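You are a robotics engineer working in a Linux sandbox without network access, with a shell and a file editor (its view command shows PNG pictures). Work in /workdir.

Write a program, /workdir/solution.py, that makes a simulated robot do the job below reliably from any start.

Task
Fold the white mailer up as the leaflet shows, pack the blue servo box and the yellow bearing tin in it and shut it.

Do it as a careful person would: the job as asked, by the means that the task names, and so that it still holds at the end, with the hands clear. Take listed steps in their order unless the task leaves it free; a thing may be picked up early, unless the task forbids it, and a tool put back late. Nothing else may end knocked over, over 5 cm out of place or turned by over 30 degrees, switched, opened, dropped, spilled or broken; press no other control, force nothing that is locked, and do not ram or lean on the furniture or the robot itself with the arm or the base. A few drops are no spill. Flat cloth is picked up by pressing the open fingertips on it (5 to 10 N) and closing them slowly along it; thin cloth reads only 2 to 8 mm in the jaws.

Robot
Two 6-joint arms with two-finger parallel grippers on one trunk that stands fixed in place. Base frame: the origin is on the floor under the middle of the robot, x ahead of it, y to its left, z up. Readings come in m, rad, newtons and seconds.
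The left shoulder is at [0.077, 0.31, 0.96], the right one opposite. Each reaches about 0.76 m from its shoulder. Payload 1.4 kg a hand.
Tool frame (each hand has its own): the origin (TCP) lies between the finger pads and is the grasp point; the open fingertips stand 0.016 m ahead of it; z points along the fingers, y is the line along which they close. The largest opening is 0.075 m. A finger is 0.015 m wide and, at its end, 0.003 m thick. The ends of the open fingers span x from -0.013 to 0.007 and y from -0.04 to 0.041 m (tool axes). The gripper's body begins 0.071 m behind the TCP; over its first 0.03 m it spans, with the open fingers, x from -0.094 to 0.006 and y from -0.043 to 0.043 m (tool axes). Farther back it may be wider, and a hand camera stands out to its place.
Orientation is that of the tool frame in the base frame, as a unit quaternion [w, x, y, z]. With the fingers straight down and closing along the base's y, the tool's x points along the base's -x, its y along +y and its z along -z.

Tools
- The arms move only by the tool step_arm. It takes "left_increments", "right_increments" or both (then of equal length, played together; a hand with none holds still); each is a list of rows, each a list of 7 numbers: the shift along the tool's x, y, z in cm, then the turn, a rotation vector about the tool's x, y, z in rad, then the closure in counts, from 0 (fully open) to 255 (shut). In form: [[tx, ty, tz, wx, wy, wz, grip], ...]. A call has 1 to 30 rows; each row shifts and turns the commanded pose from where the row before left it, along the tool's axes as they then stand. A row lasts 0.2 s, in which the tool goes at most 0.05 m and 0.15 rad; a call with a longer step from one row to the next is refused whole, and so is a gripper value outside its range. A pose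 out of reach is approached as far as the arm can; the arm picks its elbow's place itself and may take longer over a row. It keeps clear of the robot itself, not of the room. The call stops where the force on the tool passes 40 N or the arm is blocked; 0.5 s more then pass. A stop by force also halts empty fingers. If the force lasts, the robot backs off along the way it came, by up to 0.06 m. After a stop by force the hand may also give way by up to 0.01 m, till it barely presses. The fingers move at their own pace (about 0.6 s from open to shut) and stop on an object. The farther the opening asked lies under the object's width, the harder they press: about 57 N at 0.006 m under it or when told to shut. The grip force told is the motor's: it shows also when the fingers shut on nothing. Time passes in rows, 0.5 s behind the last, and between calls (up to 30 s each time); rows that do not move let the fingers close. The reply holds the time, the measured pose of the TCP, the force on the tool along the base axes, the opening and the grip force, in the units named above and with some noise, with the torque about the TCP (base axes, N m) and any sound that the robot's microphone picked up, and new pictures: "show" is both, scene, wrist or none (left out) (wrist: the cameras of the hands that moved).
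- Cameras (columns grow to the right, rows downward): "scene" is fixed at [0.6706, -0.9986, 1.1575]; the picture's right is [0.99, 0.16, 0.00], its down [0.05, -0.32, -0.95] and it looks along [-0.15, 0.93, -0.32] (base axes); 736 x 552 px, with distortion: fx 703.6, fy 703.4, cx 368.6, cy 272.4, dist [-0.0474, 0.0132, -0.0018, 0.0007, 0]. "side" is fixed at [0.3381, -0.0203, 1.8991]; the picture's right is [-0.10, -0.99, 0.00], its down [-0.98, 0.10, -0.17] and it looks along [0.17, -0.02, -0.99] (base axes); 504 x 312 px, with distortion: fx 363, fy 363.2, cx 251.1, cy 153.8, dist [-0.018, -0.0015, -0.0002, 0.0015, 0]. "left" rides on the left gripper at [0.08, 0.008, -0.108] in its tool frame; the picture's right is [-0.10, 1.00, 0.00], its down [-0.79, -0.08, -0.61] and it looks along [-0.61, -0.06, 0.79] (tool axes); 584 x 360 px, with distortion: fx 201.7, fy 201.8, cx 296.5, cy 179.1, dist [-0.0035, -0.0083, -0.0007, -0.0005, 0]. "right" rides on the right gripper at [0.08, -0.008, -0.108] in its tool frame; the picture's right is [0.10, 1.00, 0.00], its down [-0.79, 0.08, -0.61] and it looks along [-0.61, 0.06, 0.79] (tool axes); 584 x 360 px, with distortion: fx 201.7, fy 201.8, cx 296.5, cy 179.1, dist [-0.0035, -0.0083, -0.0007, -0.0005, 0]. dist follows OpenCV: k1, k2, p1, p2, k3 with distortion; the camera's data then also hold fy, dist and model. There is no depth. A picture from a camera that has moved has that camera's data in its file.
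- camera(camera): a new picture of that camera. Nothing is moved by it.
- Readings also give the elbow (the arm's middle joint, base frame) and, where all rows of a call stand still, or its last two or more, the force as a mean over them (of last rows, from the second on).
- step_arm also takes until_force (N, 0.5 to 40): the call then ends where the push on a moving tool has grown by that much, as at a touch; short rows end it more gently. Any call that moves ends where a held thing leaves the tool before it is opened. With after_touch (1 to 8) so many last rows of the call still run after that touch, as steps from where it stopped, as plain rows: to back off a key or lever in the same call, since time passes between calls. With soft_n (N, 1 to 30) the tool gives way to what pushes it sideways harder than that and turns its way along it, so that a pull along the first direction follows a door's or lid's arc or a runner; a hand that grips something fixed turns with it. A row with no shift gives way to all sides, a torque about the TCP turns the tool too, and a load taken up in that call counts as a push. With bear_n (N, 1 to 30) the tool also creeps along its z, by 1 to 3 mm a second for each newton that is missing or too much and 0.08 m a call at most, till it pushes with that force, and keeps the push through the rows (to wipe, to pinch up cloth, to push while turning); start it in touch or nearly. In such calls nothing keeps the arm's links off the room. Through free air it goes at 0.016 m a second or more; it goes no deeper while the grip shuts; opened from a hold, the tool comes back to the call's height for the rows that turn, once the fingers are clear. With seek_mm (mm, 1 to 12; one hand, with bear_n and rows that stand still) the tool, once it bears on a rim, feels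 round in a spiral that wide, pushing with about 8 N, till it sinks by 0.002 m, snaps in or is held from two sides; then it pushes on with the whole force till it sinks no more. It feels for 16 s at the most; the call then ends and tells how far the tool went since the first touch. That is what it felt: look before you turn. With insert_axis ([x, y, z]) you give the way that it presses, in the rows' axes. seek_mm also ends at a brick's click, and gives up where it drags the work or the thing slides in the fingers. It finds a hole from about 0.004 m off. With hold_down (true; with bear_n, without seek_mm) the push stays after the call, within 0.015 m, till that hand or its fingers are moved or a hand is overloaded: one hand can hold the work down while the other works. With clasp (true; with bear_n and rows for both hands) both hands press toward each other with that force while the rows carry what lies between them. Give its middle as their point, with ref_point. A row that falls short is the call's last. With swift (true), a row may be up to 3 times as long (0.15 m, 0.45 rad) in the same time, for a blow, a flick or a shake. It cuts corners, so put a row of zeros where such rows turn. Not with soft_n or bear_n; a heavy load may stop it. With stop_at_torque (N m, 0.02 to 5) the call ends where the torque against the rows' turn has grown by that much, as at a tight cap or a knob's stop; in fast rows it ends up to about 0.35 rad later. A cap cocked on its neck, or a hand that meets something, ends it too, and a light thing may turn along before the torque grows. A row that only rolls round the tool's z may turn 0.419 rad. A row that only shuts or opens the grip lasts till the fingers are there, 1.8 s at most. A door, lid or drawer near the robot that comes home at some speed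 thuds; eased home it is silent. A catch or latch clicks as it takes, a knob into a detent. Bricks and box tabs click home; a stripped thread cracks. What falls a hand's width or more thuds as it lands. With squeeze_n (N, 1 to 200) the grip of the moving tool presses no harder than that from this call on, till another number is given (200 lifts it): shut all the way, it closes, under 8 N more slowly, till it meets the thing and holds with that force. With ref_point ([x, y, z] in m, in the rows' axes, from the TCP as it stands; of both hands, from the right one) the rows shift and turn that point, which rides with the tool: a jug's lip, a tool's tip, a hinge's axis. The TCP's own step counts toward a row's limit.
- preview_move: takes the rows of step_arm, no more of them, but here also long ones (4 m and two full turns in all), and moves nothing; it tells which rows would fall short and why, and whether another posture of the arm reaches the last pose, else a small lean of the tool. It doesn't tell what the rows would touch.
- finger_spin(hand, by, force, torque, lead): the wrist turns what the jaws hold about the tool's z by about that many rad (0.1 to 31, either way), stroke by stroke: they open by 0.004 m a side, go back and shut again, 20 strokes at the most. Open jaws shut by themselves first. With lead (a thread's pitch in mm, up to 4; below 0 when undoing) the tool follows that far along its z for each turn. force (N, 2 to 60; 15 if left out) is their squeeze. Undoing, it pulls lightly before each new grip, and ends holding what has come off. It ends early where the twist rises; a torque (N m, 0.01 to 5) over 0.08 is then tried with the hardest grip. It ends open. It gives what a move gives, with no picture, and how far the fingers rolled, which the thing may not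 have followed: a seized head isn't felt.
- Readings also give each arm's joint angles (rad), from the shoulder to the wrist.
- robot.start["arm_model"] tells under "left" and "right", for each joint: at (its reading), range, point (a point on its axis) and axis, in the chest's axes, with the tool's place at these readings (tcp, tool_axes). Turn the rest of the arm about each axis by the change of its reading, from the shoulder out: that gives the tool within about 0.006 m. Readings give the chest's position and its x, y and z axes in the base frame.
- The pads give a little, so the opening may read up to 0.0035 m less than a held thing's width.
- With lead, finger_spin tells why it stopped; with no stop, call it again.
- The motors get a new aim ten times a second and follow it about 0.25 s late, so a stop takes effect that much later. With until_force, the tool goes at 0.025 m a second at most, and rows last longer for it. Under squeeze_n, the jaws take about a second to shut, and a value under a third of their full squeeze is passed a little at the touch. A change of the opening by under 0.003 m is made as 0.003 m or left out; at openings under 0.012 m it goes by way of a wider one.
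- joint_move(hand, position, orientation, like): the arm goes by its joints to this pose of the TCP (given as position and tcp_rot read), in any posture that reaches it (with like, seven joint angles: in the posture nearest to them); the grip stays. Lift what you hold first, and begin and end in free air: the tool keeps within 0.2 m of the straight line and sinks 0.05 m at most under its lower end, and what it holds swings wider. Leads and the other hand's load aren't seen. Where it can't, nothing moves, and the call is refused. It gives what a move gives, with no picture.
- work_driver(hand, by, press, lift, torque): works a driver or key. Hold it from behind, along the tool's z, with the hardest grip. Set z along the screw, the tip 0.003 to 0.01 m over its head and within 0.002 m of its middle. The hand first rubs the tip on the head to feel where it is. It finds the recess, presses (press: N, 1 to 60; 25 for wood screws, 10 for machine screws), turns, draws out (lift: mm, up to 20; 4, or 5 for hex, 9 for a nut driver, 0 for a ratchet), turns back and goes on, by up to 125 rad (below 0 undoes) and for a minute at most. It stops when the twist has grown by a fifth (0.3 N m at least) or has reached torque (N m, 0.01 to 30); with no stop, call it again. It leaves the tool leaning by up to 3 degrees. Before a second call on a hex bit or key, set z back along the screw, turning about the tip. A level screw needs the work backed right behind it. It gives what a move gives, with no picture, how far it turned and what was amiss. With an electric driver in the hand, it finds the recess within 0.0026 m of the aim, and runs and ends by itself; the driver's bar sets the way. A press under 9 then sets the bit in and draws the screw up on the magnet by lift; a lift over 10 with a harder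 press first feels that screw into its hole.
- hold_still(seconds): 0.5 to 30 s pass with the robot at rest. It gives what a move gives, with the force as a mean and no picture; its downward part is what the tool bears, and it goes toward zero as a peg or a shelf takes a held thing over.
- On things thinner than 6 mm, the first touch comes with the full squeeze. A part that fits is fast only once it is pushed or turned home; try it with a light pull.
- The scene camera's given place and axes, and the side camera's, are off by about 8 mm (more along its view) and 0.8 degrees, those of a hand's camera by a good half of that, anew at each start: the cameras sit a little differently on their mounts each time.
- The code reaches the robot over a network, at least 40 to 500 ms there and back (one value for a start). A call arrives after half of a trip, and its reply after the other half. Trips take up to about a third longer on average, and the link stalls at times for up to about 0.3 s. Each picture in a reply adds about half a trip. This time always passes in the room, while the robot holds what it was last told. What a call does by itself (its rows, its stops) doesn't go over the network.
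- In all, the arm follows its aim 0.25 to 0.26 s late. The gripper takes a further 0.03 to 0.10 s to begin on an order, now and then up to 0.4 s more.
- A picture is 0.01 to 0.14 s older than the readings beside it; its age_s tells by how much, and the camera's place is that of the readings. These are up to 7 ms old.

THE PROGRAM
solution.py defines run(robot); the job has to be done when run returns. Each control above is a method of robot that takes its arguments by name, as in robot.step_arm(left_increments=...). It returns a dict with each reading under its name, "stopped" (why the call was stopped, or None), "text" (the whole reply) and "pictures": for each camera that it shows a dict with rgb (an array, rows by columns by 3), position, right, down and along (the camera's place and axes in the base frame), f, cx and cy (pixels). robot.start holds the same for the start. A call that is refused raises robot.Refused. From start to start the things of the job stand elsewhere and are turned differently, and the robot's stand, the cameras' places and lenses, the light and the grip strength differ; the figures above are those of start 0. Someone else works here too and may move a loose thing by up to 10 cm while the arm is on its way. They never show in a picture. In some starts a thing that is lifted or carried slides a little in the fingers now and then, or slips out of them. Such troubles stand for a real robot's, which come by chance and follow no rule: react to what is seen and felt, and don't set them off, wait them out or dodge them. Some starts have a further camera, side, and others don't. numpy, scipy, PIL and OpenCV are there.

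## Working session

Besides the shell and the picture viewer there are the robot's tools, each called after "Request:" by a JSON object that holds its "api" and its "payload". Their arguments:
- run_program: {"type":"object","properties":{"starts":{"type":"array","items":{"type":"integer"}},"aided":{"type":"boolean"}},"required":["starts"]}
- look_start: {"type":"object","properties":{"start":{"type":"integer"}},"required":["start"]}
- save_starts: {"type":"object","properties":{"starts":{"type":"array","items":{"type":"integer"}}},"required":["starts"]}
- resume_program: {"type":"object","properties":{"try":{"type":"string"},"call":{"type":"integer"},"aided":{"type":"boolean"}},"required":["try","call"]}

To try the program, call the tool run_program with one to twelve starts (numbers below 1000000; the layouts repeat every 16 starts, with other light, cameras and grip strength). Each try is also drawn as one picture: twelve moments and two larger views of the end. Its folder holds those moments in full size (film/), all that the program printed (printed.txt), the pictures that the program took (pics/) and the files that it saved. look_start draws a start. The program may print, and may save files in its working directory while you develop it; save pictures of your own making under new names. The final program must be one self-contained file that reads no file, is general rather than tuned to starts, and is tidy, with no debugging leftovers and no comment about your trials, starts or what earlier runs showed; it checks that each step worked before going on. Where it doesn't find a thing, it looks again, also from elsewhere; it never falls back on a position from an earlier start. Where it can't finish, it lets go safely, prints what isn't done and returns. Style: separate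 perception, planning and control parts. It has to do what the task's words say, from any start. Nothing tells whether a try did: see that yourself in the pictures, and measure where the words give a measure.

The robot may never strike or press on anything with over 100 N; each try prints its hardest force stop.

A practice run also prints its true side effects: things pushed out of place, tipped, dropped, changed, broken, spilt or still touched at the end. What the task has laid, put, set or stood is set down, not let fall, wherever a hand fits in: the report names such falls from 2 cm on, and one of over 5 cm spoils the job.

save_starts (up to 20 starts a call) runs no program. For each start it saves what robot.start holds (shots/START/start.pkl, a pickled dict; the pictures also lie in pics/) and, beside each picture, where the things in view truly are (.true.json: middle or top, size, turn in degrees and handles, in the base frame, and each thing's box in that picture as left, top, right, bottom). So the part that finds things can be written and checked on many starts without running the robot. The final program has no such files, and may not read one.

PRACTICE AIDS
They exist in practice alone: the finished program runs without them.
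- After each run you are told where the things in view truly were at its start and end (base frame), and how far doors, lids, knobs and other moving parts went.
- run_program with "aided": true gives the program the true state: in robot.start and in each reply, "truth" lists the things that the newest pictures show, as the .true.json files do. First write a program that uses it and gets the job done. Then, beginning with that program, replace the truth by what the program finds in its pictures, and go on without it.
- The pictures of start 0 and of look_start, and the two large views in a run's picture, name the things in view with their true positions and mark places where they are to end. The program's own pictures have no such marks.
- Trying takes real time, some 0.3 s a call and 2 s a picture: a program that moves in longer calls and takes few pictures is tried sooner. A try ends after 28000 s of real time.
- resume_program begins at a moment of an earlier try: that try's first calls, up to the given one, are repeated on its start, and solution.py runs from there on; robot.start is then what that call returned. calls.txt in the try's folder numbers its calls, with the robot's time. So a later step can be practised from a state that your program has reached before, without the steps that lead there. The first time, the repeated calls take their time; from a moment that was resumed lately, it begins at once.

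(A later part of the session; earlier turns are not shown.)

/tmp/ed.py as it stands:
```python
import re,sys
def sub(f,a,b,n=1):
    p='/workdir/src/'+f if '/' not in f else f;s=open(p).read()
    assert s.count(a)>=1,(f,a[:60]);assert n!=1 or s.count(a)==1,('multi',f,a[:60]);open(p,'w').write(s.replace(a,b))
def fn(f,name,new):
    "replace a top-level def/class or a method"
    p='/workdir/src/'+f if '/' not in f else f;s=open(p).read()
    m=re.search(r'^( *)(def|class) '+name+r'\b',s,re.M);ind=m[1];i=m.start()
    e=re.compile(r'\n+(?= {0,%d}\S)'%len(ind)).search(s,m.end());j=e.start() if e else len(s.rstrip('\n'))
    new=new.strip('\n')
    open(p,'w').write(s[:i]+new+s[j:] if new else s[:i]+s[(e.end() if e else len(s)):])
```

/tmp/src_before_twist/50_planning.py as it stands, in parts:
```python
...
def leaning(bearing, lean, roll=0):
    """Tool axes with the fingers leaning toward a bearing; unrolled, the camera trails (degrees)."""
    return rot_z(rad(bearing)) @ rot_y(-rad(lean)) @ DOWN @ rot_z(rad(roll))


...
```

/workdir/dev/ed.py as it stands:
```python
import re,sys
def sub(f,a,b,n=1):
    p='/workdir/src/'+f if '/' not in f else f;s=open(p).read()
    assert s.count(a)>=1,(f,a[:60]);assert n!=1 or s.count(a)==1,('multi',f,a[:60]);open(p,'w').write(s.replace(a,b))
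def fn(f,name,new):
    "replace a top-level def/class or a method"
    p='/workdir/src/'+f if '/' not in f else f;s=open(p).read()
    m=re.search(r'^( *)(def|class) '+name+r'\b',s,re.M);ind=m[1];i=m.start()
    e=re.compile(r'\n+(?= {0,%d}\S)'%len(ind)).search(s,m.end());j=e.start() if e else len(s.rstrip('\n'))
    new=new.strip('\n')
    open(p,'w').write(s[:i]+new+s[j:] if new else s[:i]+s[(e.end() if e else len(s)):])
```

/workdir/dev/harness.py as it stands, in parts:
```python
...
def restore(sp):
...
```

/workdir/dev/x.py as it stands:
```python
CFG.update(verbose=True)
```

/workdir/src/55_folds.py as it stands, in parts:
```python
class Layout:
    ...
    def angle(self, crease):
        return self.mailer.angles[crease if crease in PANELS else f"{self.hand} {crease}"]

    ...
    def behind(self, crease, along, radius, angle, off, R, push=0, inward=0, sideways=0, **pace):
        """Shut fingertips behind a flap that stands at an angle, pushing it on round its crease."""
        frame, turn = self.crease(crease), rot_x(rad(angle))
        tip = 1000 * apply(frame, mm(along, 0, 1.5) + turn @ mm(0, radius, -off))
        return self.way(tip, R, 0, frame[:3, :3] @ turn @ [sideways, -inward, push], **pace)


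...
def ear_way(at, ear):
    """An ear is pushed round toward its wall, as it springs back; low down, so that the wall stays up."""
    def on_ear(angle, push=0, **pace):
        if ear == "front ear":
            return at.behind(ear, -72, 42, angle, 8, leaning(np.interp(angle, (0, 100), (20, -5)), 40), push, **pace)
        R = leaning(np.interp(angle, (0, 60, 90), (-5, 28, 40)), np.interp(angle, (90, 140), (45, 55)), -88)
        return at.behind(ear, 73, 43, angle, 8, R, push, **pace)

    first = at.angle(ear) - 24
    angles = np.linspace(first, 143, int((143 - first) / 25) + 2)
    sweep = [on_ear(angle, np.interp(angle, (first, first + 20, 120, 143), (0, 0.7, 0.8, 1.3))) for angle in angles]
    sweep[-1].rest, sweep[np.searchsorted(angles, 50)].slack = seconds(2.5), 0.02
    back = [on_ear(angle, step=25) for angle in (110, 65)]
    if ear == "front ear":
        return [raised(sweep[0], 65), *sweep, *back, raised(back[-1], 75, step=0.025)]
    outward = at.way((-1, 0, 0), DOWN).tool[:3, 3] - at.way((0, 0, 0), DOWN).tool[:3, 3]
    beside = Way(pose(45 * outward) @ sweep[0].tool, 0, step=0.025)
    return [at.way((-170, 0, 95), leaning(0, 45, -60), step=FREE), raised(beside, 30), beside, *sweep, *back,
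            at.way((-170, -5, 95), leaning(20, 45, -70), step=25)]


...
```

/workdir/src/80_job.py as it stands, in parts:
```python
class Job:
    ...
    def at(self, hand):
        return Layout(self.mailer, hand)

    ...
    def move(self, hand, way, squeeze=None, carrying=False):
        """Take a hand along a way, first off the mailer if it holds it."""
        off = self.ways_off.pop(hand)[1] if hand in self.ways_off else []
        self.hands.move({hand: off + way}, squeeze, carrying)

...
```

Request:
{"api": "resume_program", "payload": {"try": "103_start19", "call": 209, "aided": true}}

```text
start 19: the program ran to its end; ended at 632 s after 36 calls; force stops 0; side effects: parcel is still touched; picture: runs/106_start19/film.png
truly, at the start (base frame, m): white mailer middle [0.394, -0.128, 0.741], turned 23.0 degrees; blue servo box middle [0.42, 0.22, 0.75], turned -29.0 degrees; white mailer inside top [0.393, -0.125, 0.743], turned 23.0 degrees; yellow bearing tin middle [0.482, -0.361, 0.748], turned 75.0 degrees; white mailer lid middle [0.327, 0.028, 0.741], turned to -0.0 degrees (shut 90.0, open 0.0); white mailer left lid wing middle [0.227, -0.014, 0.741], turned to 0.0 degrees (shut 90.0, open 0.0); white mailer tuck flap middle [0.295, 0.102, 0.741], turned to -0.0 degrees (shut 90.0, open 0.0); white mailer back wall middle [0.36, -0.049, 0.741], turned to -0.0 degrees (shut 90.0, open 0.0); white mailer left back ear middle [0.251, -0.098, 0.741], turned to 0.0 degrees (shut 90.0, open 0.0); white mailer right lid wing middle [0.427, 0.072, 0.741], turned to 0.0 degrees (shut 90.0, open 0.0); white mailer right back ear middle [0.471, -0.003, 0.741], turned to 0.0 degrees (shut 90.0, open 0.0); white mailer left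 outer wall middle [0.277, -0.179, 0.741], turned to -0.0 degrees (shut 90.0, open 0.0); white mailer left wall top middle [0.247, -0.192, 0.741], turned to -0.0 degrees (shut 90.0, open 0.0); white mailer left inner wall middle [0.217, -0.205, 0.741], turned to -0.0 degrees (shut 90.0, open 0.0); white mailer right outer wall middle [0.512, -0.078, 0.741], turned to -0.0 degrees (shut 90.0, open 0.0); white mailer left front ear middle [0.318, -0.254, 0.741], turned to -0.0 degrees (shut 90.0, open 0.0)
truly, at the end (base frame, m): white mailer middle [0.399, 0.012, 0.741], turned -88.0 degrees; blue servo box middle [0.408, 0.422, 0.75], turned 21.0 degrees; white mailer inside top [0.403, 0.012, 0.743], turned -88.0 degrees; yellow bearing tin middle [0.468, -0.4, 0.748], turned -15.0 degrees; white mailer left back ear middle [0.438, 0.115, 0.775], turned to 74.4 degrees (shut 90.0, open 0.0); white mailer back wall middle [0.464, 0.014, 0.77], turned to 73.3 degrees (shut 90.0, open 0.0); white mailer left front ear middle [0.353, 0.111, 0.776], turned to 75.9 degrees (shut 90.0, open 0.0); white mailer front wall middle [0.333, 0.009, 0.769], turned to 70.0 degrees (shut 90.0, open 0.0); white mailer left outer wall middle [0.395, 0.14, 0.742], turned to 0.1 degrees (shut 90.0, open 0.0); white mailer right inner wall middle [0.403, -0.113, 0.814], turned to 36.7 degrees (shut 90.0, open 0.0); white mailer right wall top middle [0.404, -0.129, 0.786], turned to 42.3 degrees (shut 90.0, open 0.0); white mailer left wall top middle [0.394, 0.172, 0.742], turned to -0.1 degrees (shut 90.0, open 0.0); white mailer right front ear middle [0.36, -0.089, 0.776], turned to 80.9 degrees (shut 90.0, open 0.0); white mailer right outer wall middle [0.403, -0.108, 0.762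], turned to 44.3 degrees (shut 90.0, open 0.0); white mailer lid middle [0.488, 0.015, 0.851], turned to 0.8 degrees (shut 90.0, open 0.0); white mailer left lid wing middle [0.481, 0.123, 0.853], turned to 10.7 degrees (shut 90.0, open 0.0)
truly, parts that move: white mailer lid turns from 90 (shut) to 0 (open) degrees: -0 at the start, -0 to 1.1 on the way, 0.8 at the end; white mailer left lid wing turns from 90 (shut) to 0 (open) degrees: 0 at the start, 0 to 10.7 on the way, 10.7 at the end; white mailer tuck flap turns from 90 (shut) to 0 (open) degrees: -0 at the start, -0 to -0 on the way, -0 at the end; white mailer back wall turns from 90 (shut) to 0 (open) degrees: -0 at the start, -0 to 76.1 on the way, 73.3 at the end; white mailer left back ear turns from 90 (shut) to 0 (open) degrees: 0 at the start, 0 to 74.5 on the way, 74.4 at the end; white mailer right lid wing turns from 90 (shut) to 0 (open) degrees: 0 at the start, 0 to 0.5 on the way, 0.5 at the end; white mailer right back ear turns from 90 (shut) to 0 (open) degrees: 0 at the start, 0 to 86.8 on the way, 72.4 at the end; white mailer left outer wall turns from 90 (shut) to 0 (open) degrees: -0 at the start, -0 to 0.1 on the way, 0.1 at the end
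```

```bash
cd /workdir; dev/lg 1 130 "gather|left the tool" | sed 's/ @396,8,-89//'
```

```text
#### 106_start19
resumed /workdir/runs/103_start19/ck_ears.pkl 0.0006
 210 lift r[244 -23 70] w0/17 F4
 211 lift r[238 -22 27] w0/17 F3
 212 lift r[235 -22 9] w0/16 F1
 213 lift r[194 -22 9] w0/17 F3
 214 lift r[180 -20 16] w0/16 F4 ROW=4 RIW=42
 215 lift r[173 -21 29] w0/17 F6 ROW=14 RWT=4
 216 lift r[159 -19 56] w0/17 F6 ROW=31 RWT=7 RIW=51
 217 lift r[146 -20 78] w15/0 F3 ROW=34 RWT=10 RIW=64
 218 lift r[115 -22 89] w35/0 F4 RBE=78 ROW=58 RIW=58
 219 lift r[155 -21 77] w29/0 F2 RBE=72 ROW=42 RWT=6 RIW=47
 220 lift r[169 -21 49] w20/0 F3 ROW=33 RIW=41
 221 lift r[223 -21 84] w11/0 F2 ROW=27 RWT=2 RIW=36
 227 main r[157 -42 4] w5/23 F12 ROW=-0 RWT=41 @397,8,-89
 229 main r[162 -49 102] w35/0 F2 ROW=9 @397,8,-89
 234 stand r[234 -45 61] w52/0 F1 @397,8,-89
 235 stand r[193 -24 36] w52/0 F3 @397,8,-89
 236 stand r[162 -22 47] w57/0 F3 ROW=19 RWT=49 RIW=40 @397,8,-89
 237 stand r[137 -22 55] w54/0 F2 ROW=32 RWT=54 RIW=44 @397,8,-89
 238 stand r[131 -22 60] w54/0 F15 ROW=38 RWT=50 @398,10,-88
 239 stand r[103 -21 79] w56/0 F12 BW=73 RBE=82 ROW=70 RWT=42 RIW=37 @399,12,-88
 240 stand r[88 -24 62] w59/1 F3 RFE=84 ROW=75 RWT=49 RIW=40 @399,12,-88
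 241 stand r[81 -25 64] w64/0 F3 RFE=86 RBE=87 ROW=82 RWT=43 RIW=37 @399,12,-88
 242 stand r[81 -25 64] w64/0 F3 @399,12,-88
 243 stand r[106 -25 66] w60/0 F2 RFE=81 RBE=79 ROW=62 @399,12,-88
 244 stand r[154 -27 66] w67/0 F3 RBE=72 ROW=44 @399,12,-88
 245 stand r[195 -50 94] w67/0 F3 @399,12,-88
END FW=70 BW=73 LFE=76 LBE=74 LLW=11 LIW=24 RFE=81 RBE=72 ROW=44 RWT=42 RIW=37 @399,12,-88 calls 245 real 74 from 20:58:44
```

```bash
cd /workdir/dev; cat > x1.py <<'E'
CFG.update(verbose=True,fine=('ear',))
def ear_way2(at, ear, peak):
    def on_ear(angle, push=0, **pace):
        if ear == "front ear":
            return at.behind(ear, -72, 42, angle, 8, leaning(np.interp(angle, (0, 100), (20, -5)), 40), push, **pace)
        R = leaning(np.interp(angle, (0, 60, 90), (-5, 28, 40)), np.interp(angle, (90, 140), (45, 55)), -88)
        return at.behind(ear, 73, 43, angle, 8, R, push, **pace)
    return on_ear
def main(sp):
    job,name=restore(sp);CFG['job']=job;hand='right';at=job.at(hand)
    w=ear_way(at,'back ear');o=ear_way2(at,'back ear',0)
    def ear():
        CFG['fine']=();job.move(hand,w[:3]+[o(50,.7),o(75,.7),o(100,.8)]);CFG['fine']=('ear',)
        job.move(hand,[o(120,.8),o(143,1.3),o(143,1.3,rest=8),o(110,step=25),o(65,step=25),o(110,.8),o(143,1.3),o(160,1.3,rest=12),o(110,step=25),o(65,step=25),o(110,.8),o(143,1.3),o(172,2,rest=12),o(110,step=25),o(65,step=25)])
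    ear()
E
cd ..; dev/mk dev/x1.py
```

```text
(no output)
```

Request:
{"api": "resume_program", "payload": {"try": "103_start19", "call": 209, "aided": true}}

```text
start 19: the program ran to its end; ended at 597 s after 16 calls; force stops 0; side effects: parcel is still touched; picture: runs/107_start19/film.png
truly, at the start (base frame, m): white mailer middle [0.394, -0.128, 0.741], turned 23.0 degrees; blue servo box middle [0.42, 0.22, 0.75], turned -29.0 degrees; white mailer inside top [0.393, -0.125, 0.743], turned 23.0 degrees; yellow bearing tin middle [0.482, -0.361, 0.748], turned 75.0 degrees; white mailer lid middle [0.327, 0.028, 0.741], turned to -0.0 degrees (shut 90.0, open 0.0); white mailer left lid wing middle [0.227, -0.014, 0.741], turned to 0.0 degrees (shut 90.0, open 0.0); white mailer tuck flap middle [0.295, 0.102, 0.741], turned to -0.0 degrees (shut 90.0, open 0.0); white mailer back wall middle [0.36, -0.049, 0.741], turned to -0.0 degrees (shut 90.0, open 0.0); white mailer left back ear middle [0.251, -0.098, 0.741], turned to 0.0 degrees (shut 90.0, open 0.0); white mailer right lid wing middle [0.427, 0.072, 0.741], turned to 0.0 degrees (shut 90.0, open 0.0); white mailer right back ear middle [0.471, -0.003, 0.741], turned to 0.0 degrees (shut 90.0, open 0.0); white mailer left outer wall middle [0.277, -0.179, 0.741], turned to -0.0 degrees (shut 90.0, open 0.0); white mailer left wall top middle [0.247, -0.192, 0.741], turned to -0.0 degrees (shut 90.0, open 0.0); white mailer left inner wall middle [0.217, -0.205, 0.741], turned to -0.0 degrees (shut 90.0, open 0.0); white mailer right outer wall middle [0.512, -0.078, 0.741], turned to -0.0 degrees (shut 90.0, open 0.0); white mailer left front ear middle [0.318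, -0.254, 0.741], turned to -0.0 degrees (shut 90.0, open 0.0)
truly, at the end (base frame, m): white mailer middle [0.397, 0.008, 0.741], turned -89.0 degrees; blue servo box middle [0.408, 0.422, 0.75], turned 21.0 degrees; white mailer inside top [0.401, 0.008, 0.743], turned -89.0 degrees; yellow bearing tin middle [0.468, -0.4, 0.748], turned -15.0 degrees; white mailer right outer wall middle [0.399, -0.12, 0.742], turned to 0.0 degrees (shut 90.0, open 0.0); white mailer right back ear middle [0.441, -0.083, 0.776], turned to 97.1 degrees (shut 90.0, open 0.0); white mailer right wall top middle [0.4, -0.153, 0.742], turned to 1.2 degrees (shut 90.0, open 0.0); white mailer right inner wall middle [0.401, -0.18, 0.759], turned to 35.3 degrees (shut 90.0, open 0.0); white mailer right front ear middle [0.355, -0.093, 0.776], turned to 78.4 degrees (shut 90.0, open 0.0); white mailer left back ear middle [0.437, 0.11, 0.776], turned to 74.5 degrees (shut 90.0, open 0.0); white mailer left front ear middle [0.351, 0.108, 0.776], turned to 75.9 degrees (shut 90.0, open 0.0); white mailer back wall middle [0.462, 0.009, 0.77], turned to 71.5 degrees (shut 90.0, open 0.0); white mailer front wall middle [0.33, 0.006, 0.769], turned to 69.4 degrees (shut 90.0, open 0.0); white mailer left outer wall middle [0.394, 0.136, 0.742], turned to 0.0 degrees (shut 90.0, open 0.0); white mailer right lid wing middle [0.491, -0.099, 0.851], turned to 0.5 degrees (shut 90.0, open 0.0); white mailer left wall top middle [0.393, 0.169, 0.742], turned to -0.1 degrees (shut 90.0, open 0.0)
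truly, parts that move: white mailer lid turns from 90 (shut) to 0 (open) degrees: -0 at the start, -0 to 1.1 on the way, 1.1 at the end; white mailer left lid wing turns from 90 (shut) to 0 (open) degrees: 0 at the start, 0 to 10.7 on the way, 10.7 at the end; white mailer tuck flap turns from 90 (shut) to 0 (open) degrees: -0 at the start, -0 to -0 on the way, -0 at the end; white mailer back wall turns from 90 (shut) to 0 (open) degrees: -0 at the start, -0 to 76.1 on the way, 71.5 at the end; white mailer left back ear turns from 90 (shut) to 0 (open) degrees: 0 at the start, 0 to 74.5 on the way, 74.5 at the end; white mailer right lid wing turns from 90 (shut) to 0 (open) degrees: 0 at the start, 0 to 0.5 on the way, 0.5 at the end; white mailer right back ear turns from 90 (shut) to 0 (open) degrees: 0 at the start, 0 to 168.9 on the way, 97.1 at the end; white mailer left outer wall turns from 90 (shut) to 0 (open) degrees: -0 at the start, -0 to -0 on the way, 0 at the end
```

```bash
cd /workdir; dev/lg 1 130 "gather|left the tool" | sed 's/ @396,8,-89//'
```

```text
#### 107_start19
resumed /workdir/runs/103_start19/ck_ears.pkl 0.0006
 210 ear r[92 14 28] w0/17 F4 RBE=98
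 211 ear r[77 17 27] w0/17 F3 RBE=115
 212 ear r[64 29 27] w0/17 F5 RBE=135
 213 ear r[63 29 27] w0/17 F3
 214 ear r[87 16 27] w0/16 F3 RBE=104
 215 ear r[119 24 27] w0/17 F1 RBE=78
 216 ear r[86 16 29] w0/17 F1 RBE=105
 217 ear r[65 29 28] w0/17 F3 RBE=133
 218 ear r[57 40 25] w0/17 F3 RBE=153
 219 ear r[88 16 29] w0/17 F4 RBE=101
 220 ear r[119 25 27] w0/17 F3 RBE=87
 221 ear r[86 15 28] w0/17 F3 RBE=104
 222 ear r[64 29 28] w0/17 F3 RBE=134
 223 ear r[55 51 24] w0/17 F3 BW=72 RBE=169 @397,8,-89
 224 ear r[88 16 28] w0/16 F3 RBE=103 @397,8,-89
 225 ear r[119 24 26] w0/16 F3 RBE=97 @397,8,-89
END FW=69 BW=72 LFE=76 LBE=74 LLW=11 LIW=24 RFE=78 RBE=97 RIW=35 @397,8,-89 calls 225 real 36 from 21:00:55
```

```bash
cd /workdir/dev; python3 - <<'E'
from ed import *
sub('55_folds.py','''    first = at.angle(ear) - 24
    angles = np.linspace(first, 143, int((143 - first) / 25) + 2)
    sweep = [on_ear(angle, np.interp(angle, (first, first + 20, 120, 143), (0, 0.7, 0.8, 1.3))) for angle in angles]
''','''    first, last = at.angle(ear) - 24, 147 if ear == "front ear" else 156
    angles = np.linspace(first, last, int((last - first) / 25) + 2)
    sweep = [on_ear(angle, np.interp(angle, (first, first + 20, 120, 143), (0, 0.7, 0.8, 1.3))) for angle in angles]
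''')
E
cd ..; dev/mk dev/x.py
```

```text
(no output)
```

Request:
{"api": "run_program", "payload": {"starts": [23,28,22,25,26,27], "aided": true}}

```text
start 23: the program ran to its end; ended at 962 s after 390 calls; force stops 1, the hardest at 40 N; side effects: none; picture: runs/108_start23/film.png
truly, at the start (base frame, m): white mailer middle [0.298, 0.017, 0.741], turned -63.0 degrees; blue servo box middle [0.414, 0.326, 0.75], turned 143.0 degrees; white mailer inside top [0.301, 0.019, 0.743], turned -63.0 degrees; yellow bearing tin middle [0.373, -0.312, 0.748], turned 22.0 degrees; white mailer right outer wall middle [0.357, -0.097, 0.741], turned to -0.0 degrees (shut 90.0, open 0.0); white mailer right front ear middle [0.278, -0.128, 0.741], turned to -0.0 degrees (shut 90.0, open 0.0); white mailer right wall top middle [0.372, -0.126, 0.741], turned to 0.0 degrees (shut 90.0, open 0.0); white mailer right inner wall middle [0.387, -0.155, 0.741], turned to 0.0 degrees (shut 90.0, open 0.0); white mailer right back ear middle [0.428, -0.051, 0.741], turned to 0.0 degrees (shut 90.0, open 0.0); white mailer front wall middle [0.222, -0.022, 0.741], turned to 0.0 degrees (shut 90.0, open 0.0); white mailer back wall middle [0.374, 0.057, 0.741], turned to -0.0 degrees (shut 90.0, open 0.0); white mailer right lid wing middle [0.5, -0.001, 0.741], turned to 0.0 degrees (shut 90.0, open 0.0); white mailer lid middle [0.449, 0.095, 0.741], turned to -0.0 degrees (shut 90.0, open 0.0); white mailer left front ear middle [0.167, 0.084, 0.741], turned to -0.0 degrees (shut 90.0, open 0.0); white mailer left outer wall middle [0.239, 0.131, 0.741], turned to -0.0 degrees (shut 90.0, open 0.0); white mailer left back ear middle [0.318,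 0.162, 0.741], turned to 0.0 degrees (shut 90.0, open 0.0)
truly, at the end (base frame, m): white mailer middle [0.433, -0.012, 0.741], turned -92.0 degrees; white mailer right wall top middle [0.43, -0.107, 0.801], turned to 80.4 degrees (shut 90.0, open 0.0); white mailer left wall top middle [0.437, 0.083, 0.801], turned to 82.0 degrees (shut 90.0, open 0.0); white mailer right outer wall middle [0.43, -0.11, 0.771], turned to 89.6 degrees (shut 90.0, open 0.0); white mailer left outer wall middle [0.437, 0.087, 0.771], turned to 89.6 degrees (shut 90.0, open 0.0); white mailer right inner wall middle [0.43, -0.103, 0.773], turned to 98.8 degrees (shut 90.0, open 0.0); white mailer left inner wall middle [0.437, 0.08, 0.772], turned to 97.2 degrees (shut 90.0, open 0.0); white mailer lid middle [0.434, -0.012, 0.798], turned to 91.3 degrees (shut 90.0, open 0.0); white mailer front wall middle [0.377, -0.01, 0.771], turned to 89.2 degrees (shut 90.0, open 0.0); white mailer back wall middle [0.489, -0.014, 0.771], turned to 91.1 degrees (shut 90.0, open 0.0); mailer leaflet middle [0.718, -0.059, 0.873], turned -89.0 degrees
truly, parts that move: white mailer right outer wall turns from 90 (shut) to 0 (open) degrees: -0 at the start, -0.1 to 90.4 on the way, 89.6 at the end; white mailer right front ear turns from 90 (shut) to 0 (open) degrees: -0 at the start, -19.3 to 90 on the way, 89.5 at the end; white mailer right wall top turns from 90 (shut) to 0 (open) degrees: 0 at the start, 0 to 99.2 on the way, 80.4 at the end; white mailer right inner wall turns from 90 (shut) to 0 (open) degrees: 0 at the start, 0 to 107.5 on the way, 98.8 at the end; white mailer right back ear turns from 90 (shut) to 0 (open) degrees: 0 at the start, -25.6 to 90 on the way, 89.5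 at the end; white mailer front wall turns from 90 (shut) to 0 (open) degrees: 0 at the start, 0 to 141.8 on the way, 89.2 at the end; white mailer back wall turns from 90 (shut) to 0 (open) degrees: -0 at the start, -0 to 147.5 on the way, 91.1 at the end; white mailer right lid wing turns from 90 (shut) to 0 (open) degrees: 0 at the start, -0.8 to 172 on the way, 102.8 at the end
While folding the front wall: the left hand was held back.
While locking the right side wall: a pose was out of reach.
While packing the yellow bearing tin: stopped in row 10 (right hand): the force on the tool passed its limit at 40 N.

start 28: the program ran to its end; ended at 891 s after 338 calls; force stops 0; side effects: none; picture: runs/108_start28/film.png
truly, at the start (base frame, m): white mailer middle [0.427, 0.054, 0.741], turned -139.0 degrees; blue servo box middle [0.4, 0.32, 0.75], turned 137.0 degrees; white mailer inside top [0.43, 0.051, 0.743], turned -139.0 degrees; yellow bearing tin middle [0.501, -0.326, 0.748], turned 18.0 degrees; white mailer right inner wall middle [0.281, -0.073, 0.741], turned to 0.0 degrees (shut 90.0, open 0.0); white mailer right wall top middle [0.306, -0.052, 0.741], turned to 0.0 degrees (shut 90.0, open 0.0); white mailer right outer wall middle [0.331, -0.03, 0.741], turned to -0.0 degrees (shut 90.0, open 0.0); white mailer right back ear middle [0.392, -0.089, 0.741], turned to 0.0 degrees (shut 90.0, open 0.0); white mailer right front ear middle [0.281, 0.039, 0.741], turned to -0.0 degrees (shut 90.0, open 0.0); white mailer right lid wing middle [0.457, -0.147, 0.741], turned to 0.0 degrees (shut 90.0, open 0.0); white mailer back wall middle [0.484, -0.011, 0.741], turned to -0.0 degrees (shut 90.0, open 0.0); white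 mailer front wall middle [0.371, 0.118, 0.741], turned to 0.0 degrees (shut 90.0, open 0.0); white mailer lid middle [0.539, -0.075, 0.741], turned to -0.0 degrees (shut 90.0, open 0.0); white mailer tuck flap middle [0.592, -0.136, 0.741], turned to -0.0 degrees (shut 90.0, open 0.0); white mailer left back ear middle [0.573, 0.068, 0.741], turned to 0.0 degrees (shut 90.0, open 0.0); white mailer left outer wall middle [0.524, 0.137, 0.741], turned to -0.0 degrees (shut 90.0, open 0.0)
truly, at the end (base frame, m): white mailer middle [0.397, -0.01, 0.741], turned -87.0 degrees; blue servo box middle [0.392, 0.027, 0.753], turned -178.0 degrees; white mailer inside top [0.401, -0.01, 0.743], turned -87.0 degrees; yellow bearing tin middle [0.39, -0.047, 0.751], turned 3.0 degrees; white mailer right lid wing middle [0.401, -0.093, 0.82], turned to 102.8 degrees (shut 90.0, open 0.0); white mailer right wall top middle [0.403, -0.105, 0.801], turned to 86.5 degrees (shut 90.0, open 0.0); white mailer left wall top middle [0.392, 0.085, 0.801], turned to 79.5 degrees (shut 90.0, open 0.0); white mailer left lid wing middle [0.391, 0.071, 0.82], turned to 103.2 degrees (shut 90.0, open 0.0); white mailer right outer wall middle [0.403, -0.109, 0.771], turned to 89.5 degrees (shut 90.0, open 0.0); white mailer right inner wall middle [0.402, -0.102, 0.772], turned to 92.7 degrees (shut 90.0, open 0.0); white mailer left outer wall middle [0.391, 0.088, 0.771], turned to 89.6 degrees (shut 90.0, open 0.0); white mailer left inner wall middle [0.392, 0.081, 0.773], turned to 99.7 degrees (shut 90.0, open 0.0); white mailer tuck flap middle [0.343, -0.014, 0.868], turned to 47.8 degrees (shut 90.0, open 0.0); white mailer lid middle [0.41, -0.01, 0.836], turned to 48.6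 degrees (shut 90.0, open 0.0); white mailer front wall middle [0.341, -0.014, 0.771], turned to 90.6 degrees (shut 90.0, open 0.0); white mailer back wall middle [0.453, -0.007, 0.771], turned to 91.3 degrees (shut 90.0, open 0.0)
truly, parts that move: white mailer right inner wall turns from 90 (shut) to 0 (open) degrees: 0 at the start, -0.1 to 106.3 on the way, 92.7 at the end; white mailer right wall top turns from 90 (shut) to 0 (open) degrees: 0 at the start, 0 to 99 on the way, 86.5 at the end; white mailer right outer wall turns from 90 (shut) to 0 (open) degrees: -0 at the start, -0.1 to 90.4 on the way, 89.5 at the end; white mailer right back ear turns from 90 (shut) to 0 (open) degrees: 0 at the start, -20.2 to 89.9 on the way, 89.5 at the end; white mailer right front ear turns from 90 (shut) to 0 (open) degrees: -0 at the start, -15.8 to 89.9 on the way, 89.5 at the end; white mailer right lid wing turns from 90 (shut) to 0 (open) degrees: 0 at the start, 0 to 172 on the way, 102.8 at the end; white mailer back wall turns from 90 (shut) to 0 (open) degrees: -0 at the start, -0 to 145.6 on the way, 91.3 at the end; white mailer front wall turns from 90 (shut) to 0 (open) degrees: 0 at the start, 0 to 140.2 on the way, 90.6 at the end

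start 22: the program ran to its end; ended at 1023 s after 392 calls; force stops 0; side effects: none; picture: runs/108_start22/film.png
truly, at the start (base frame, m): white mailer middle [0.469, -0.124, 0.741], turned -41.0 degrees; blue servo box middle [0.477, 0.207, 0.75], turned -158.0 degrees; white mailer inside top [0.471, -0.121, 0.743], turned -41.0 degrees; yellow bearing tin middle [0.441, -0.332, 0.748], turned -179.0 degrees; white mailer front wall middle [0.413, -0.189, 0.741], turned to 0.0 degrees (shut 90.0, open 0.0); white mailer left front ear middle [0.323, -0.11, 0.741], turned to -0.0 degrees (shut 90.0, open 0.0); white mailer right front ear middle [0.504, -0.266, 0.741], turned to -0.0 degrees (shut 90.0, open 0.0); white mailer left outer wall middle [0.372, -0.04, 0.741], turned to -0.0 degrees (shut 90.0, open 0.0); white mailer left wall top middle [0.347, -0.019, 0.741], turned to 0.0 degrees (shut 90.0, open 0.0); white mailer left inner wall middle [0.322, 0.002, 0.741], turned to 0.0 degrees (shut 90.0, open 0.0); white mailer right outer wall middle [0.566, -0.207, 0.741], turned to -0.0 degrees (shut 90.0, open 0.0); white mailer back wall middle [0.525, -0.058, 0.741], turned to -0.0 degrees (shut 90.0, open 0.0); white mailer right wall top middle [0.591, -0.229, 0.741], turned to 0.0 degrees (shut 90.0, open 0.0); white mailer left back ear middle [0.433, 0.019, 0.741], turned to 0.0 degrees (shut 90.0, open 0.0); white mailer right inner wall middle [0.615, -0.25, 0.741], turned to 0.0 degrees (shut 90.0, open 0.0); white mailer right back ear middle [0.615, -0.138, 0.741], turned to 0.0 degrees (shut 90.0, open 0.0)
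truly, at the end (base frame, m): white mailer middle [0.325, 0.024, 0.741], turned -136.0 degrees; blue servo box middle [0.355, 0.049, 0.753], turned 134.0 degrees; white mailer inside top [0.328, 0.021, 0.743], turned -136.0 degrees; yellow bearing tin middle [0.298, 0.001, 0.751], turned -59.0 degrees; white mailer left wall top middle [0.393, 0.09, 0.801], turned to 79.6 degrees (shut 90.0, open 0.0); white mailer left lid wing middle [0.406, 0.058, 0.855], turned to 103.0 degrees (shut 90.0, open 0.0); white mailer left front ear middle [0.371, 0.113, 0.77], turned to 89.5 degrees (shut 90.0, open 0.0); white mailer left outer wall middle [0.396, 0.093, 0.771], turned to 89.6 degrees (shut 90.0, open 0.0); white mailer left inner wall middle [0.391, 0.088, 0.773], turned to 99.6 degrees (shut 90.0, open 0.0); white mailer front wall middle [0.286, 0.065, 0.771], turned to 89.6 degrees (shut 90.0, open 0.0); white mailer right lid wing middle [0.288, -0.056, 0.855], turned to 102.7 degrees (shut 90.0, open 0.0); white mailer tuck flap middle [0.349, -0.001, 0.931], turned to 34.9 degrees (shut 90.0, open 0.0); white mailer lid middle [0.362, -0.014, 0.855], turned to 1.0 degrees (shut 90.0, open 0.0); white mailer back wall middle [0.364, -0.016, 0.771], turned to 91.2 degrees (shut 90.0, open 0.0); white mailer right wall top middle [0.256, -0.042, 0.801], turned to 86.8 degrees (shut 90.0, open 0.0); white mailer right outer wall middle [0.254, -0.044, 0.771], turned to 89.5 degrees (shut 90.0, open 0.0)
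truly, parts that move: white mailer front wall turns from 90 (shut) to 0 (open) degrees: 0 at the start, 0 to 136.3 on the way, 89.6 at the end; white mailer left front ear turns from 90 (shut) to 0 (open) degrees: -0 at the start, -6.8 to 92.6 on the way, 89.5 at the end; white mailer right front ear turns from 90 (shut) to 0 (open) degrees: -0 at the start, -6.8 to 90 on the way, 89.5 at the end; white mailer left outer wall turns from 90 (shut) to 0 (open) degrees: -0 at the start, -0.2 to 90.5 on the way, 89.6 at the end; white mailer left wall top turns from 90 (shut) to 0 (open) degrees: 0 at the start, 0 to 79.8 on the way, 79.6 at the end; white mailer left inner wall turns from 90 (shut) to 0 (open) degrees: 0 at the start, -0.2 to 114.2 on the way, 99.6 at the end; white mailer right outer wall turns from 90 (shut) to 0 (open) degrees: -0 at the start, -0.1 to 90.4 on the way, 89.5 at the end; white mailer back wall turns from 90 (shut) to 0 (open) degrees: -0 at the start, -0 to 146.6 on the way, 91.2 at the end
While folding the left ears: the left hand was held back.
While shutting the lid: the right hand was held back.

start 25: the program ran to its end; ended at 1030 s after 346 calls; force stops 0; side effects: none; picture: runs/108_start25/film.png
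truly, at the start (base frame, m): white mailer middle [0.394, -0.123, 0.741], turned -55.0 degrees; blue servo box middle [0.507, 0.205, 0.75], turned 125.0 degrees; white mailer inside top [0.398, -0.121, 0.743], turned -55.0 degrees; yellow bearing tin middle [0.493, -0.389, 0.748], turned -43.0 degrees; white mailer front wall middle [0.324, -0.173, 0.741], turned to 0.0 degrees (shut 90.0, open 0.0); white mailer right front ear middle [0.394, -0.27, 0.741], turned to -0.0 degrees (shut 90.0, open 0.0); white mailer right outer wall middle [0.468, -0.228, 0.741], turned to -0.0 degrees (shut 90.0, open 0.0); white mailer left front ear middle [0.256, -0.074, 0.741], turned to -0.0 degrees (shut 90.0, open 0.0); white mailer right wall top middle [0.487, -0.255, 0.741], turned to 0.0 degrees (shut 90.0, open 0.0); white mailer right inner wall middle [0.505, -0.282, 0.741], turned to 0.0 degrees (shut 90.0, open 0.0); white mailer left outer wall middle [0.321, -0.019, 0.741], turned to -0.0 degrees (shut 90.0, open 0.0); white mailer back wall middle [0.465, -0.074, 0.741], turned to -0.0 degrees (shut 90.0, open 0.0); white mailer right back ear middle [0.533, -0.173, 0.741], turned to 0.0 degrees (shut 90.0, open 0.0); white mailer left wall top middle [0.302, 0.008, 0.741], turned to 0.0 degrees (shut 90.0, open 0.0); white mailer left inner wall middle [0.284, 0.035, 0.741], turned to 0.0 degrees (shut 90.0, open 0.0); white mailer left back ear middle [0.395, 0.023, 0.741], turned to 0.0 degrees (shut 90.0, open 0.0)
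truly, at the end (base frame, m): white mailer middle [0.403, -0.009, 0.741], turned -85.0 degrees; blue servo box middle [0.398, 0.029, 0.753], turned -175.0 degrees; white mailer inside top [0.407, -0.008, 0.743], turned -85.0 degrees; yellow bearing tin middle [0.394, -0.045, 0.751], turned 5.0 degrees; white mailer left lid wing middle [0.396, 0.073, 0.821], turned to 103.2 degrees (shut 90.0, open 0.0); white mailer left wall top middle [0.395, 0.086, 0.801], turned to 81.3 degrees (shut 90.0, open 0.0); white mailer right lid wing middle [0.409, -0.091, 0.821], turned to 102.9 degrees (shut 90.0, open 0.0); white mailer right wall top middle [0.411, -0.104, 0.801], turned to 86.7 degrees (shut 90.0, open 0.0); white mailer left outer wall middle [0.395, 0.089, 0.771], turned to 89.6 degrees (shut 90.0, open 0.0); white mailer left inner wall middle [0.396, 0.082, 0.773], turned to 97.9 degrees (shut 90.0, open 0.0); white mailer right outer wall middle [0.411, -0.107, 0.771], turned to 89.5 degrees (shut 90.0, open 0.0); white mailer right inner wall middle [0.41, -0.1, 0.772], turned to 92.6 degrees (shut 90.0, open 0.0); white mailer tuck flap middle [0.35, -0.013, 0.868], turned to 51.2 degrees (shut 90.0, open 0.0); white mailer lid middle [0.417, -0.008, 0.837], turned to 47.5 degrees (shut 90.0, open 0.0); white mailer front wall middle [0.347, -0.013, 0.771], turned to 90.8 degrees (shut 90.0, open 0.0); white mailer back wall middle [0.459, -0.004, 0.771], turned to 91.3 degrees (shut 90.0, open 0.0)
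truly, parts that move: white mailer front wall turns from 90 (shut) to 0 (open) degrees: 0 at the start, 0 to 138.8 on the way, 90.8 at the end; white mailer right front ear turns from 90 (shut) to 0 (open) degrees: -0 at the start, -12.5 to 89.9 on the way, 89.5 at the end; white mailer right outer wall turns from 90 (shut) to 0 (open) degrees: -0 at the start, -0.1 to 90.4 on the way, 89.5 at the end; white mailer left front ear turns from 90 (shut) to 0 (open) degrees: -0 at the start, -12.5 to 92.9 on the way, 89.5 at the end; white mailer right wall top turns from 90 (shut) to 0 (open) degrees: 0 at the start, 0 to 99.1 on the way, 86.7 at the end; white mailer right inner wall turns from 90 (shut) to 0 (open) degrees: 0 at the start, -0.4 to 106.9 on the way, 92.6 at the end; white mailer left outer wall turns from 90 (shut) to 0 (open) degrees: -0 at the start, -0.1 to 90.6 on the way, 89.6 at the end; white mailer back wall turns from 90 (shut) to 0 (open) degrees: -0 at the start, -0 to 145.6 on the way, 91.3 at the end
While sliding the mailer into reach: the left hand was held back.

start 26: the program ran to its end; ended at 996 s after 358 calls; force stops 0; side effects: none; picture: runs/108_start26/film.png
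truly, at the start (base frame, m): white mailer middle [0.431, -0.095, 0.741], turned -58.0 degrees; blue servo box middle [0.555, 0.224, 0.75], turned 175.0 degrees; white mailer inside top [0.434, -0.093, 0.743], turned -58.0 degrees; yellow bearing tin middle [0.467, -0.39, 0.748], turned -28.0 degrees; white mailer right front ear middle [0.421, -0.241, 0.741], turned to -0.0 degrees (shut 90.0, open 0.0); white mailer front wall middle [0.358, -0.14, 0.741], turned to 0.0 degrees (shut 90.0, open 0.0); white mailer right outer wall middle [0.498, -0.204, 0.741], turned to -0.0 degrees (shut 90.0, open 0.0); white mailer right wall top middle [0.515, -0.232, 0.741], turned to 0.0 degrees (shut 90.0, open 0.0); white mailer right inner wall middle [0.532, -0.259, 0.741], turned to 0.0 degrees (shut 90.0, open 0.0); white mailer left front ear middle [0.296, -0.037, 0.741], turned to -0.0 degrees (shut 90.0, open 0.0); white mailer right back ear middle [0.566, -0.153, 0.741], turned to 0.0 degrees (shut 90.0, open 0.0); white mailer back wall middle [0.504, -0.05, 0.741], turned to -0.0 degrees (shut 90.0, open 0.0); white mailer left outer wall middle [0.364, 0.014, 0.741], turned to -0.0 degrees (shut 90.0, open 0.0); white mailer left wall top middle [0.347, 0.042, 0.741], turned to 0.0 degrees (shut 90.0, open 0.0); white mailer right lid wing middle [0.634, -0.098, 0.741], turned to 0.0 degrees (shut 90.0, open 0.0); white mailer left back ear middle [0.44, 0.052, 0.741], turned to 0.0 degrees (shut 90.0, open 0.0)
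truly, at the end (base frame, m): white mailer middle [0.418, 0.005, 0.741], turned -93.0 degrees; white mailer left wall top middle [0.422, 0.1, 0.801], turned to 83.6 degrees (shut 90.0, open 0.0); white mailer right wall top middle [0.413, -0.09, 0.801], turned to 88.1 degrees (shut 90.0, open 0.0); white mailer left outer wall middle [0.423, 0.103, 0.771], turned to 89.6 degrees (shut 90.0, open 0.0); white mailer right outer wall middle [0.413, -0.094, 0.771], turned to 89.5 degrees (shut 90.0, open 0.0); white mailer left inner wall middle [0.422, 0.096, 0.772], turned to 95.7 degrees (shut 90.0, open 0.0); white mailer right inner wall middle [0.413, -0.087, 0.772], turned to 91.2 degrees (shut 90.0, open 0.0); white mailer right lid wing middle [0.414, -0.077, 0.777], turned to 103.0 degrees (shut 90.0, open 0.0); white mailer lid middle [0.418, 0.005, 0.798], turned to 91.1 degrees (shut 90.0, open 0.0); white mailer front wall middle [0.361, 0.007, 0.771], turned to 89.2 degrees (shut 90.0, open 0.0)
truly, parts that move: white mailer right front ear turns from 90 (shut) to 0 (open) degrees: -0 at the start, -33.7 to 89.9 on the way, 89.5 at the end; white mailer front wall turns from 90 (shut) to 0 (open) degrees: 0 at the start, -0.2 to 145.3 on the way, 89.2 at the end; white mailer right outer wall turns from 90 (shut) to 0 (open) degrees: -0 at the start, -0.1 to 90.4 on the way, 89.5 at the end; white mailer right wall top turns from 90 (shut) to 0 (open) degrees: 0 at the start, 0 to 98.9 on the way, 88.1 at the end; white mailer right inner wall turns from 90 (shut) to 0 (open) degrees: 0 at the start, 0 to 107.6 on the way, 91.2 at the end; white mailer left front ear turns from 90 (shut) to 0 (open) degrees: -0 at the start, -33.7 to 90.1 on the way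, 89.5 at the end; white mailer right back ear turns from 90 (shut) to 0 (open) degrees: 0 at the start, -20.7 to 89.9 on the way, 89.5 at the end; white mailer back wall turns from 90 (shut) to 0 (open) degrees: -0 at the start, -0 to 145.8 on the way, 91.3 at the end

start 27: the program ran to its end; ended at 433 s after 196 calls; force stops 1, the hardest at 40 N; side effects: none; picture: runs/108_start27/film.png
truly, at the start (base frame, m): white mailer middle [0.434, -0.181, 0.741], turned -91.0 degrees; blue servo box middle [0.511, 0.228, 0.75], turned -123.0 degrees; white mailer inside top [0.438, -0.181, 0.743], turned -91.0 degrees; yellow bearing tin middle [0.492, -0.456, 0.748], turned 34.0 degrees; white mailer right front ear middle [0.347, -0.3, 0.741], turned to -0.0 degrees (shut 90.0, open 0.0); white mailer right inner wall middle [0.431, -0.374, 0.741], turned to 0.0 degrees (shut 90.0, open 0.0); white mailer right wall top middle [0.432, -0.342, 0.741], turned to 0.0 degrees (shut 90.0, open 0.0); white mailer right outer wall middle [0.432, -0.309, 0.741], turned to -0.0 degrees (shut 90.0, open 0.0)
truly, at the end (base frame, m): white mailer middle [0.319, -0.037, 0.742], turned -72.0 degrees; blue servo box middle [0.506, 0.42, 0.75], turned -165.0 degrees; white mailer inside top [0.323, -0.035, 0.743], turned -72.0 degrees; yellow bearing tin middle [0.492, -0.456, 0.748], turned 34.0 degrees; white mailer left lid wing middle [0.404, 0.104, 0.834], turned to 14.5 degrees (shut 90.0, open 0.0); white mailer right inner wall middle [0.378, -0.218, 0.754], turned to 23.4 degrees (shut 90.0, open 0.0); white mailer left back ear middle [0.353, 0.1, 0.763], turned to -0.0 degrees (shut 90.0, open 0.0); white mailer left inner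 wall middle [0.261, 0.143, 0.756], turned to 29.6 degrees (shut 90.0, open 0.0); white mailer right wall top middle [0.369, -0.19, 0.742], turned to 1.3 degrees (shut 90.0, open 0.0); white mailer left wall top middle [0.269, 0.116, 0.742], turned to 0.4 degrees (shut 90.0, open 0.0); white mailer right outer wall middle [0.358, -0.158, 0.741], turned to -0.0 degrees (shut 90.0, open 0.0); white mailer left outer wall middle [0.28, 0.085, 0.742], turned to 0.0 degrees (shut 90.0, open 0.0); white mailer right back ear middle [0.427, -0.128, 0.763], turned to -0.8 degrees (shut 90.0, open 0.0); white mailer right front ear middle [0.279, -0.176, 0.756], turned to 1.2 degrees (shut 90.0, open 0.0); white mailer right lid wing middle [0.475, -0.1, 0.831], turned to 0.1 degrees (shut 90.0, open 0.0); white mailer lid middle [0.441, 0.003, 0.83], turned to 1.0 degrees (shut 90.0, open 0.0)
truly, parts that move: white mailer right front ear turns from 90 (shut) to 0 (open) degrees: -0 at the start, -0 to 2.3 on the way, 1.2 at the end; white mailer right inner wall turns from 90 (shut) to 0 (open) degrees: 0 at the start, -0.4 to 49.6 on the way, 23.4 at the end; white mailer right wall top turns from 90 (shut) to 0 (open) degrees: 0 at the start, 0 to 1.4 on the way, 1.3 at the end; white mailer right outer wall turns from 90 (shut) to 0 (open) degrees: -0 at the start, -0.1 to 4.5 on the way, -0 at the end; white mailer front wall turns from 90 (shut) to 0 (open) degrees: 0 at the start, 0 to 38.9 on the way, 29.3 at the end; white mailer right back ear turns from 90 (shut) to 0 (open) degrees: 0 at the start, -4.9 to 0.1 on the way, -0.8 at the end; white mailer back wall turns from 90 (shut) to 0 (open) degrees: -0 at the start, -0.2 to 80.5 on the way, 50.5 at the end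; white mailer left front ear turns from 90 (shut) to 0 (open) degrees: -0 at the start, -0 to 0.6 on the way, 0 at the end
While folding the back wall: stopped in row 9 (right hand): the force on the tool passed its limit at 40 N.
While sliding the mailer into reach: the right hand cannot reach its way.
While sliding the mailer into reach: the right hand cannot reach its way.
While sliding the mailer into reach: the right hand cannot reach its way.
While sliding the mailer into reach: the right hand cannot reach its way.
While sliding the mailer into reach: the right hand cannot reach its way.
While sliding the mailer into reach: the right hand cannot reach its way.
While sliding the mailer into reach: the right hand cannot reach its way.
```

```bash
cd /workdir; dev/sm | cut -c1-600
```

```text
## 108_start26 survey@46(0) prepare@90(3) score@107(2) tip@149(4) walls@189(4) ears@212(2) sides@255(6) left@274(1) right@290(1) pack@329(2) shut@358(3) 
   END FW=89 BW=91 L=91 TF=88 LFE=90 LBE=90 LLW=103 LOW=90 LWT=84 LIW=96 RFE=90 RBE=90 RLW=103 ROW=90 RWT=88 RIW=91 @418,5,-93 calls 358 real 938 from 21:03:29
## 108_start25 survey@46(0) prepare@99(3) score@116(2) tip@138(2) walls@169(3) ears@192(2) sides@235(6) left@254(1) right@279(2) pack@318(2) 
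   <run_path>.Unfinished: shutting the lid 
   END FW=91 BW=91 L=48 TF=51 LFE=90 LBE=90 LLW=103 LOW=90 LWT=81 LIW=98 RFE=90 RBE=90 RLW=103 ROW=90 RWT=87 RIW=93 @403,-9,-85 calls 346 real 955 from 21:03:34
## 108_start22 survey@46(0) prepare@99(3) score@148(6) tip@170(2) walls@210(4) ears@242(3) sides@285(6) left@308(1) right@324(1) pack@363(2) 
   <run_path>.Unfinished: shutting the lid 
   END FW=90 BW=91 TF=35 LFE=90 LBE=90 LLW=103 LOW=90 LWT=80 LIW=100 RFE=90 RBE=90 RLW=103 ROW=90 RWT=87 RIW=92 @325,24,-136 calls 392 real 1028 from 21:02:52
## 108_start23 survey@46(0) prepare@91(2) score@108(2) tip@129(2) walls@197(7) ears@230(3) sides@273(6) left@292(1) [#298 left hand out of reach, row 8 (row 8: the arm would meet the other arm; short by 0.006 m a] [#299 left hand out of reach, row 1 (row 1: the arm would meet the other arm; short by 0.035 m a] right@307(1) [#332 row 10 (right hand): 40 N] pack@359(3) shut@390(3) 
   END FW=89 BW=91 L=91 TF=88 LFE=90 LBE=90 LLW=103 LOW=90 LWT=82 LIW=97 RFE=90 RBE=90 RLW=103 ROW=90 RWT=80 RIW=99 @433,-12,-92 calls 390 real 967 from 21:02:51
## 108_start28 survey@46(0) prepare@91(2) score@108(2) tip@130(2) walls@170(4) ears@193(2) sides@236(6) left@255(1) right@271(1) pack@310(2) 
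   <run_path>.Unfinished: shutting the lid 
   END FW=91 BW=91 L=49 TF=48 LFE=90 LBE=90 LLW=103 LOW=90 LWT=80 LIW=100 RFE=90 RBE=90 RLW=103 ROW=90 RWT=86 RIW=93 @397,-10,-87 calls 338 real 905 from 21:02:51
## 108_start27 survey@46(0) prepare@81(2) score@106(3) tip@128(2) [#132 row 9 (right hand): 40 N] 
   <run_path>.Unfinished: sliding the mailer into reach 
   END FW=29 BW=50 LLW=14 LIW=30 RIW=23 @319,-37,-72 calls 196 real 430 from 21:02:53
```

```bash
cd /workdir; cat > dev/seg <<'E'
#!/bin/bash
# dev/seg run from to [width] [grep -v]
echo "## $1"; sed 's/  */ /g;s/\[ /[/g;s/stopped in //;s/; the commanded pose is now the measured one//;s/approached as far as the arm can: //' /workdir/runs/$1/log.txt | awk -v a="== $2" -v b="== $3" 'index($0,b)==1{p=0} p&&/^(Traceback|in |  File| raise|<run|END)/{p=0} p; index($0,a)==1{p=1}' | grep -v -E "${5:-gather|^find}" | awk '{m=match($0,/ @[-0-9,]+/); if(m){t=substr($0,RSTART,RLENGTH); if(t==last) sub(/ @[-0-9,]+/,""); last=t} print}' | cut -c1-${4:-140}
E
chmod +x dev/seg; for s in 26 25 28 22; do dev/seg 108_start$s pack shut; done; dev/seg 108_start27 tip walls | head -12
```

```text
## 108_start26
 330 hold l[-62 56 119] w2/53 F3 LLW=3 @407,5,-93
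 333 crease_tuck r[179 36 201] w30/0 F4 TF=36 @408,3,-93
 339 hold r[50 52 116] w8/22 F2 RLW=172 @408,5,-93
 341 hold l[-46 55 118] w9/14 F3 LLW=172 @409,7,-95
 342 release r[190 -35 138] w8/0 F4 RLW=103 @412,4,-92
 348 close r[51 43 160] w35/0 F7 L=4 TF=107 @414,4,-93
 349 release l[-189 -29 139] w15/1 F6 BW=90 L=9 TF=111 LLW=103
 352 close r[103 -58 132] w55/0 F3 L=91 TF=88 @418,5,-93
## 108_start25
 319 hold l[-65 56 117] w2/60 F3 LLW=3 @391,-8,-89
 322 crease_tuck r[180 37 203] w30/0 F5 TF=36 @390,-8,-89
 328 hold r[47 54 119] w8/38 F4 RLW=172 @388,-7,-89
 330 hold l[-46 54 118] w8/51 F1 LLW=172 @388,-6,-90
 331 release r[188 -30 141] w21/0 F5 RLW=103 @390,-9,-88
 337 close r[51 43 164] w35/1 F8 TF=101 @391,-8,-88
 338 release l[-191 -30 139] w21/0 F2 L=5 LLW=104
 #339 row 15 (right hand): the held thing left the tool
 341 close r[97 -72 131] w55/0 F2 FW=91 BW=91 L=48 TF=51 @403,-9,-85
 line 1577, in achieve
## 108_start28
 311 hold l[-59 55 121] w2/50 F1 LLW=3 @377,-2,-91
 314 crease_tuck r[182 39 205] w30/0 F6 TF=36 @378,-2,-91
 320 hold r[47 53 120] w8/22 F1 RLW=172 @376,-2,-91
 322 hold l[-46 54 118] w9/10 F2 LLW=172 @376,-1,-92
 323 release r[190 -30 141] w23/0 F2 RLW=103 @378,-3,-90
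 329 close r[50 42 166] w35/1 F8 L=5 TF=97 @380,-3,-90
 330 release l[-189 -30 140] w21/0 F3 BW=90 L=10 TF=100 LLW=103
 #331 row 14 (right hand): the held thing left the tool
 333 close r[93 -73 130] w55/0 F2 FW=91 L=49 TF=48 @397,-10,-87
 line 1577, in achieve
## 108_start22
 364 hold l[-61 58 120] w2/55 F2 LLW=3 @405,10,-90
 367 crease_tuck r[177 37 202] w30/0 F3 TF=36 @405,9,-90
 373 hold r[44 53 118] w9/14 F2 RLW=172 @404,10,-90
 375 hold l[-64 55 117] w7/20 F4 LLW=172 @410,0,-91
 376 release r[169 -41 139] w15/0 F1 RLW=103 @413,-9,-87
 382 close r[44 59 166] w37/0 F9 BW=91 L=8 @413,-9,-89
 383 release l[-188 -45 139] w0/0 F4 L=3 LLW=103 @400,-13,-97
 385 close r[66 81 28] w55/0 F2 @328,22,-134
 386 back_off l[-182 -105 221] w21/0 F2
 387 back_off r[97 129 100] w75/0 F1 @325,24,-136
 line 1577, in achieve
## 108_start27
 130 hold r[72 -8 8] w0/18 F22 BW=19 @398,-1,-92
 #132 row 9 (right hand): the force on the tool passed its limit at 40 N 
 132 lift_lid l[-59 178 118] w0/23 F4 BW=49 LLW=14 @324,-38,-74
 133 back_off l[-114 196 180] w20/0 F3 BW=37 @323,-37,-73
 134 back_off r[49 29 94] w0/19 F3
 140 hold r[140 -25 6] w0/18 F21
 142 lift_lid l[-168 151 85] w0/0 F2 BW=50 L=3 @319,-37,-72
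 147 release r[202 -6 135] w0/18 F3
 147 hold r[202 -6 135] w0/18 F3
 148 back_off l[-222 69 224] w20/0 F3
 149 back_off r[250 -13 209] w20/0 F4
```

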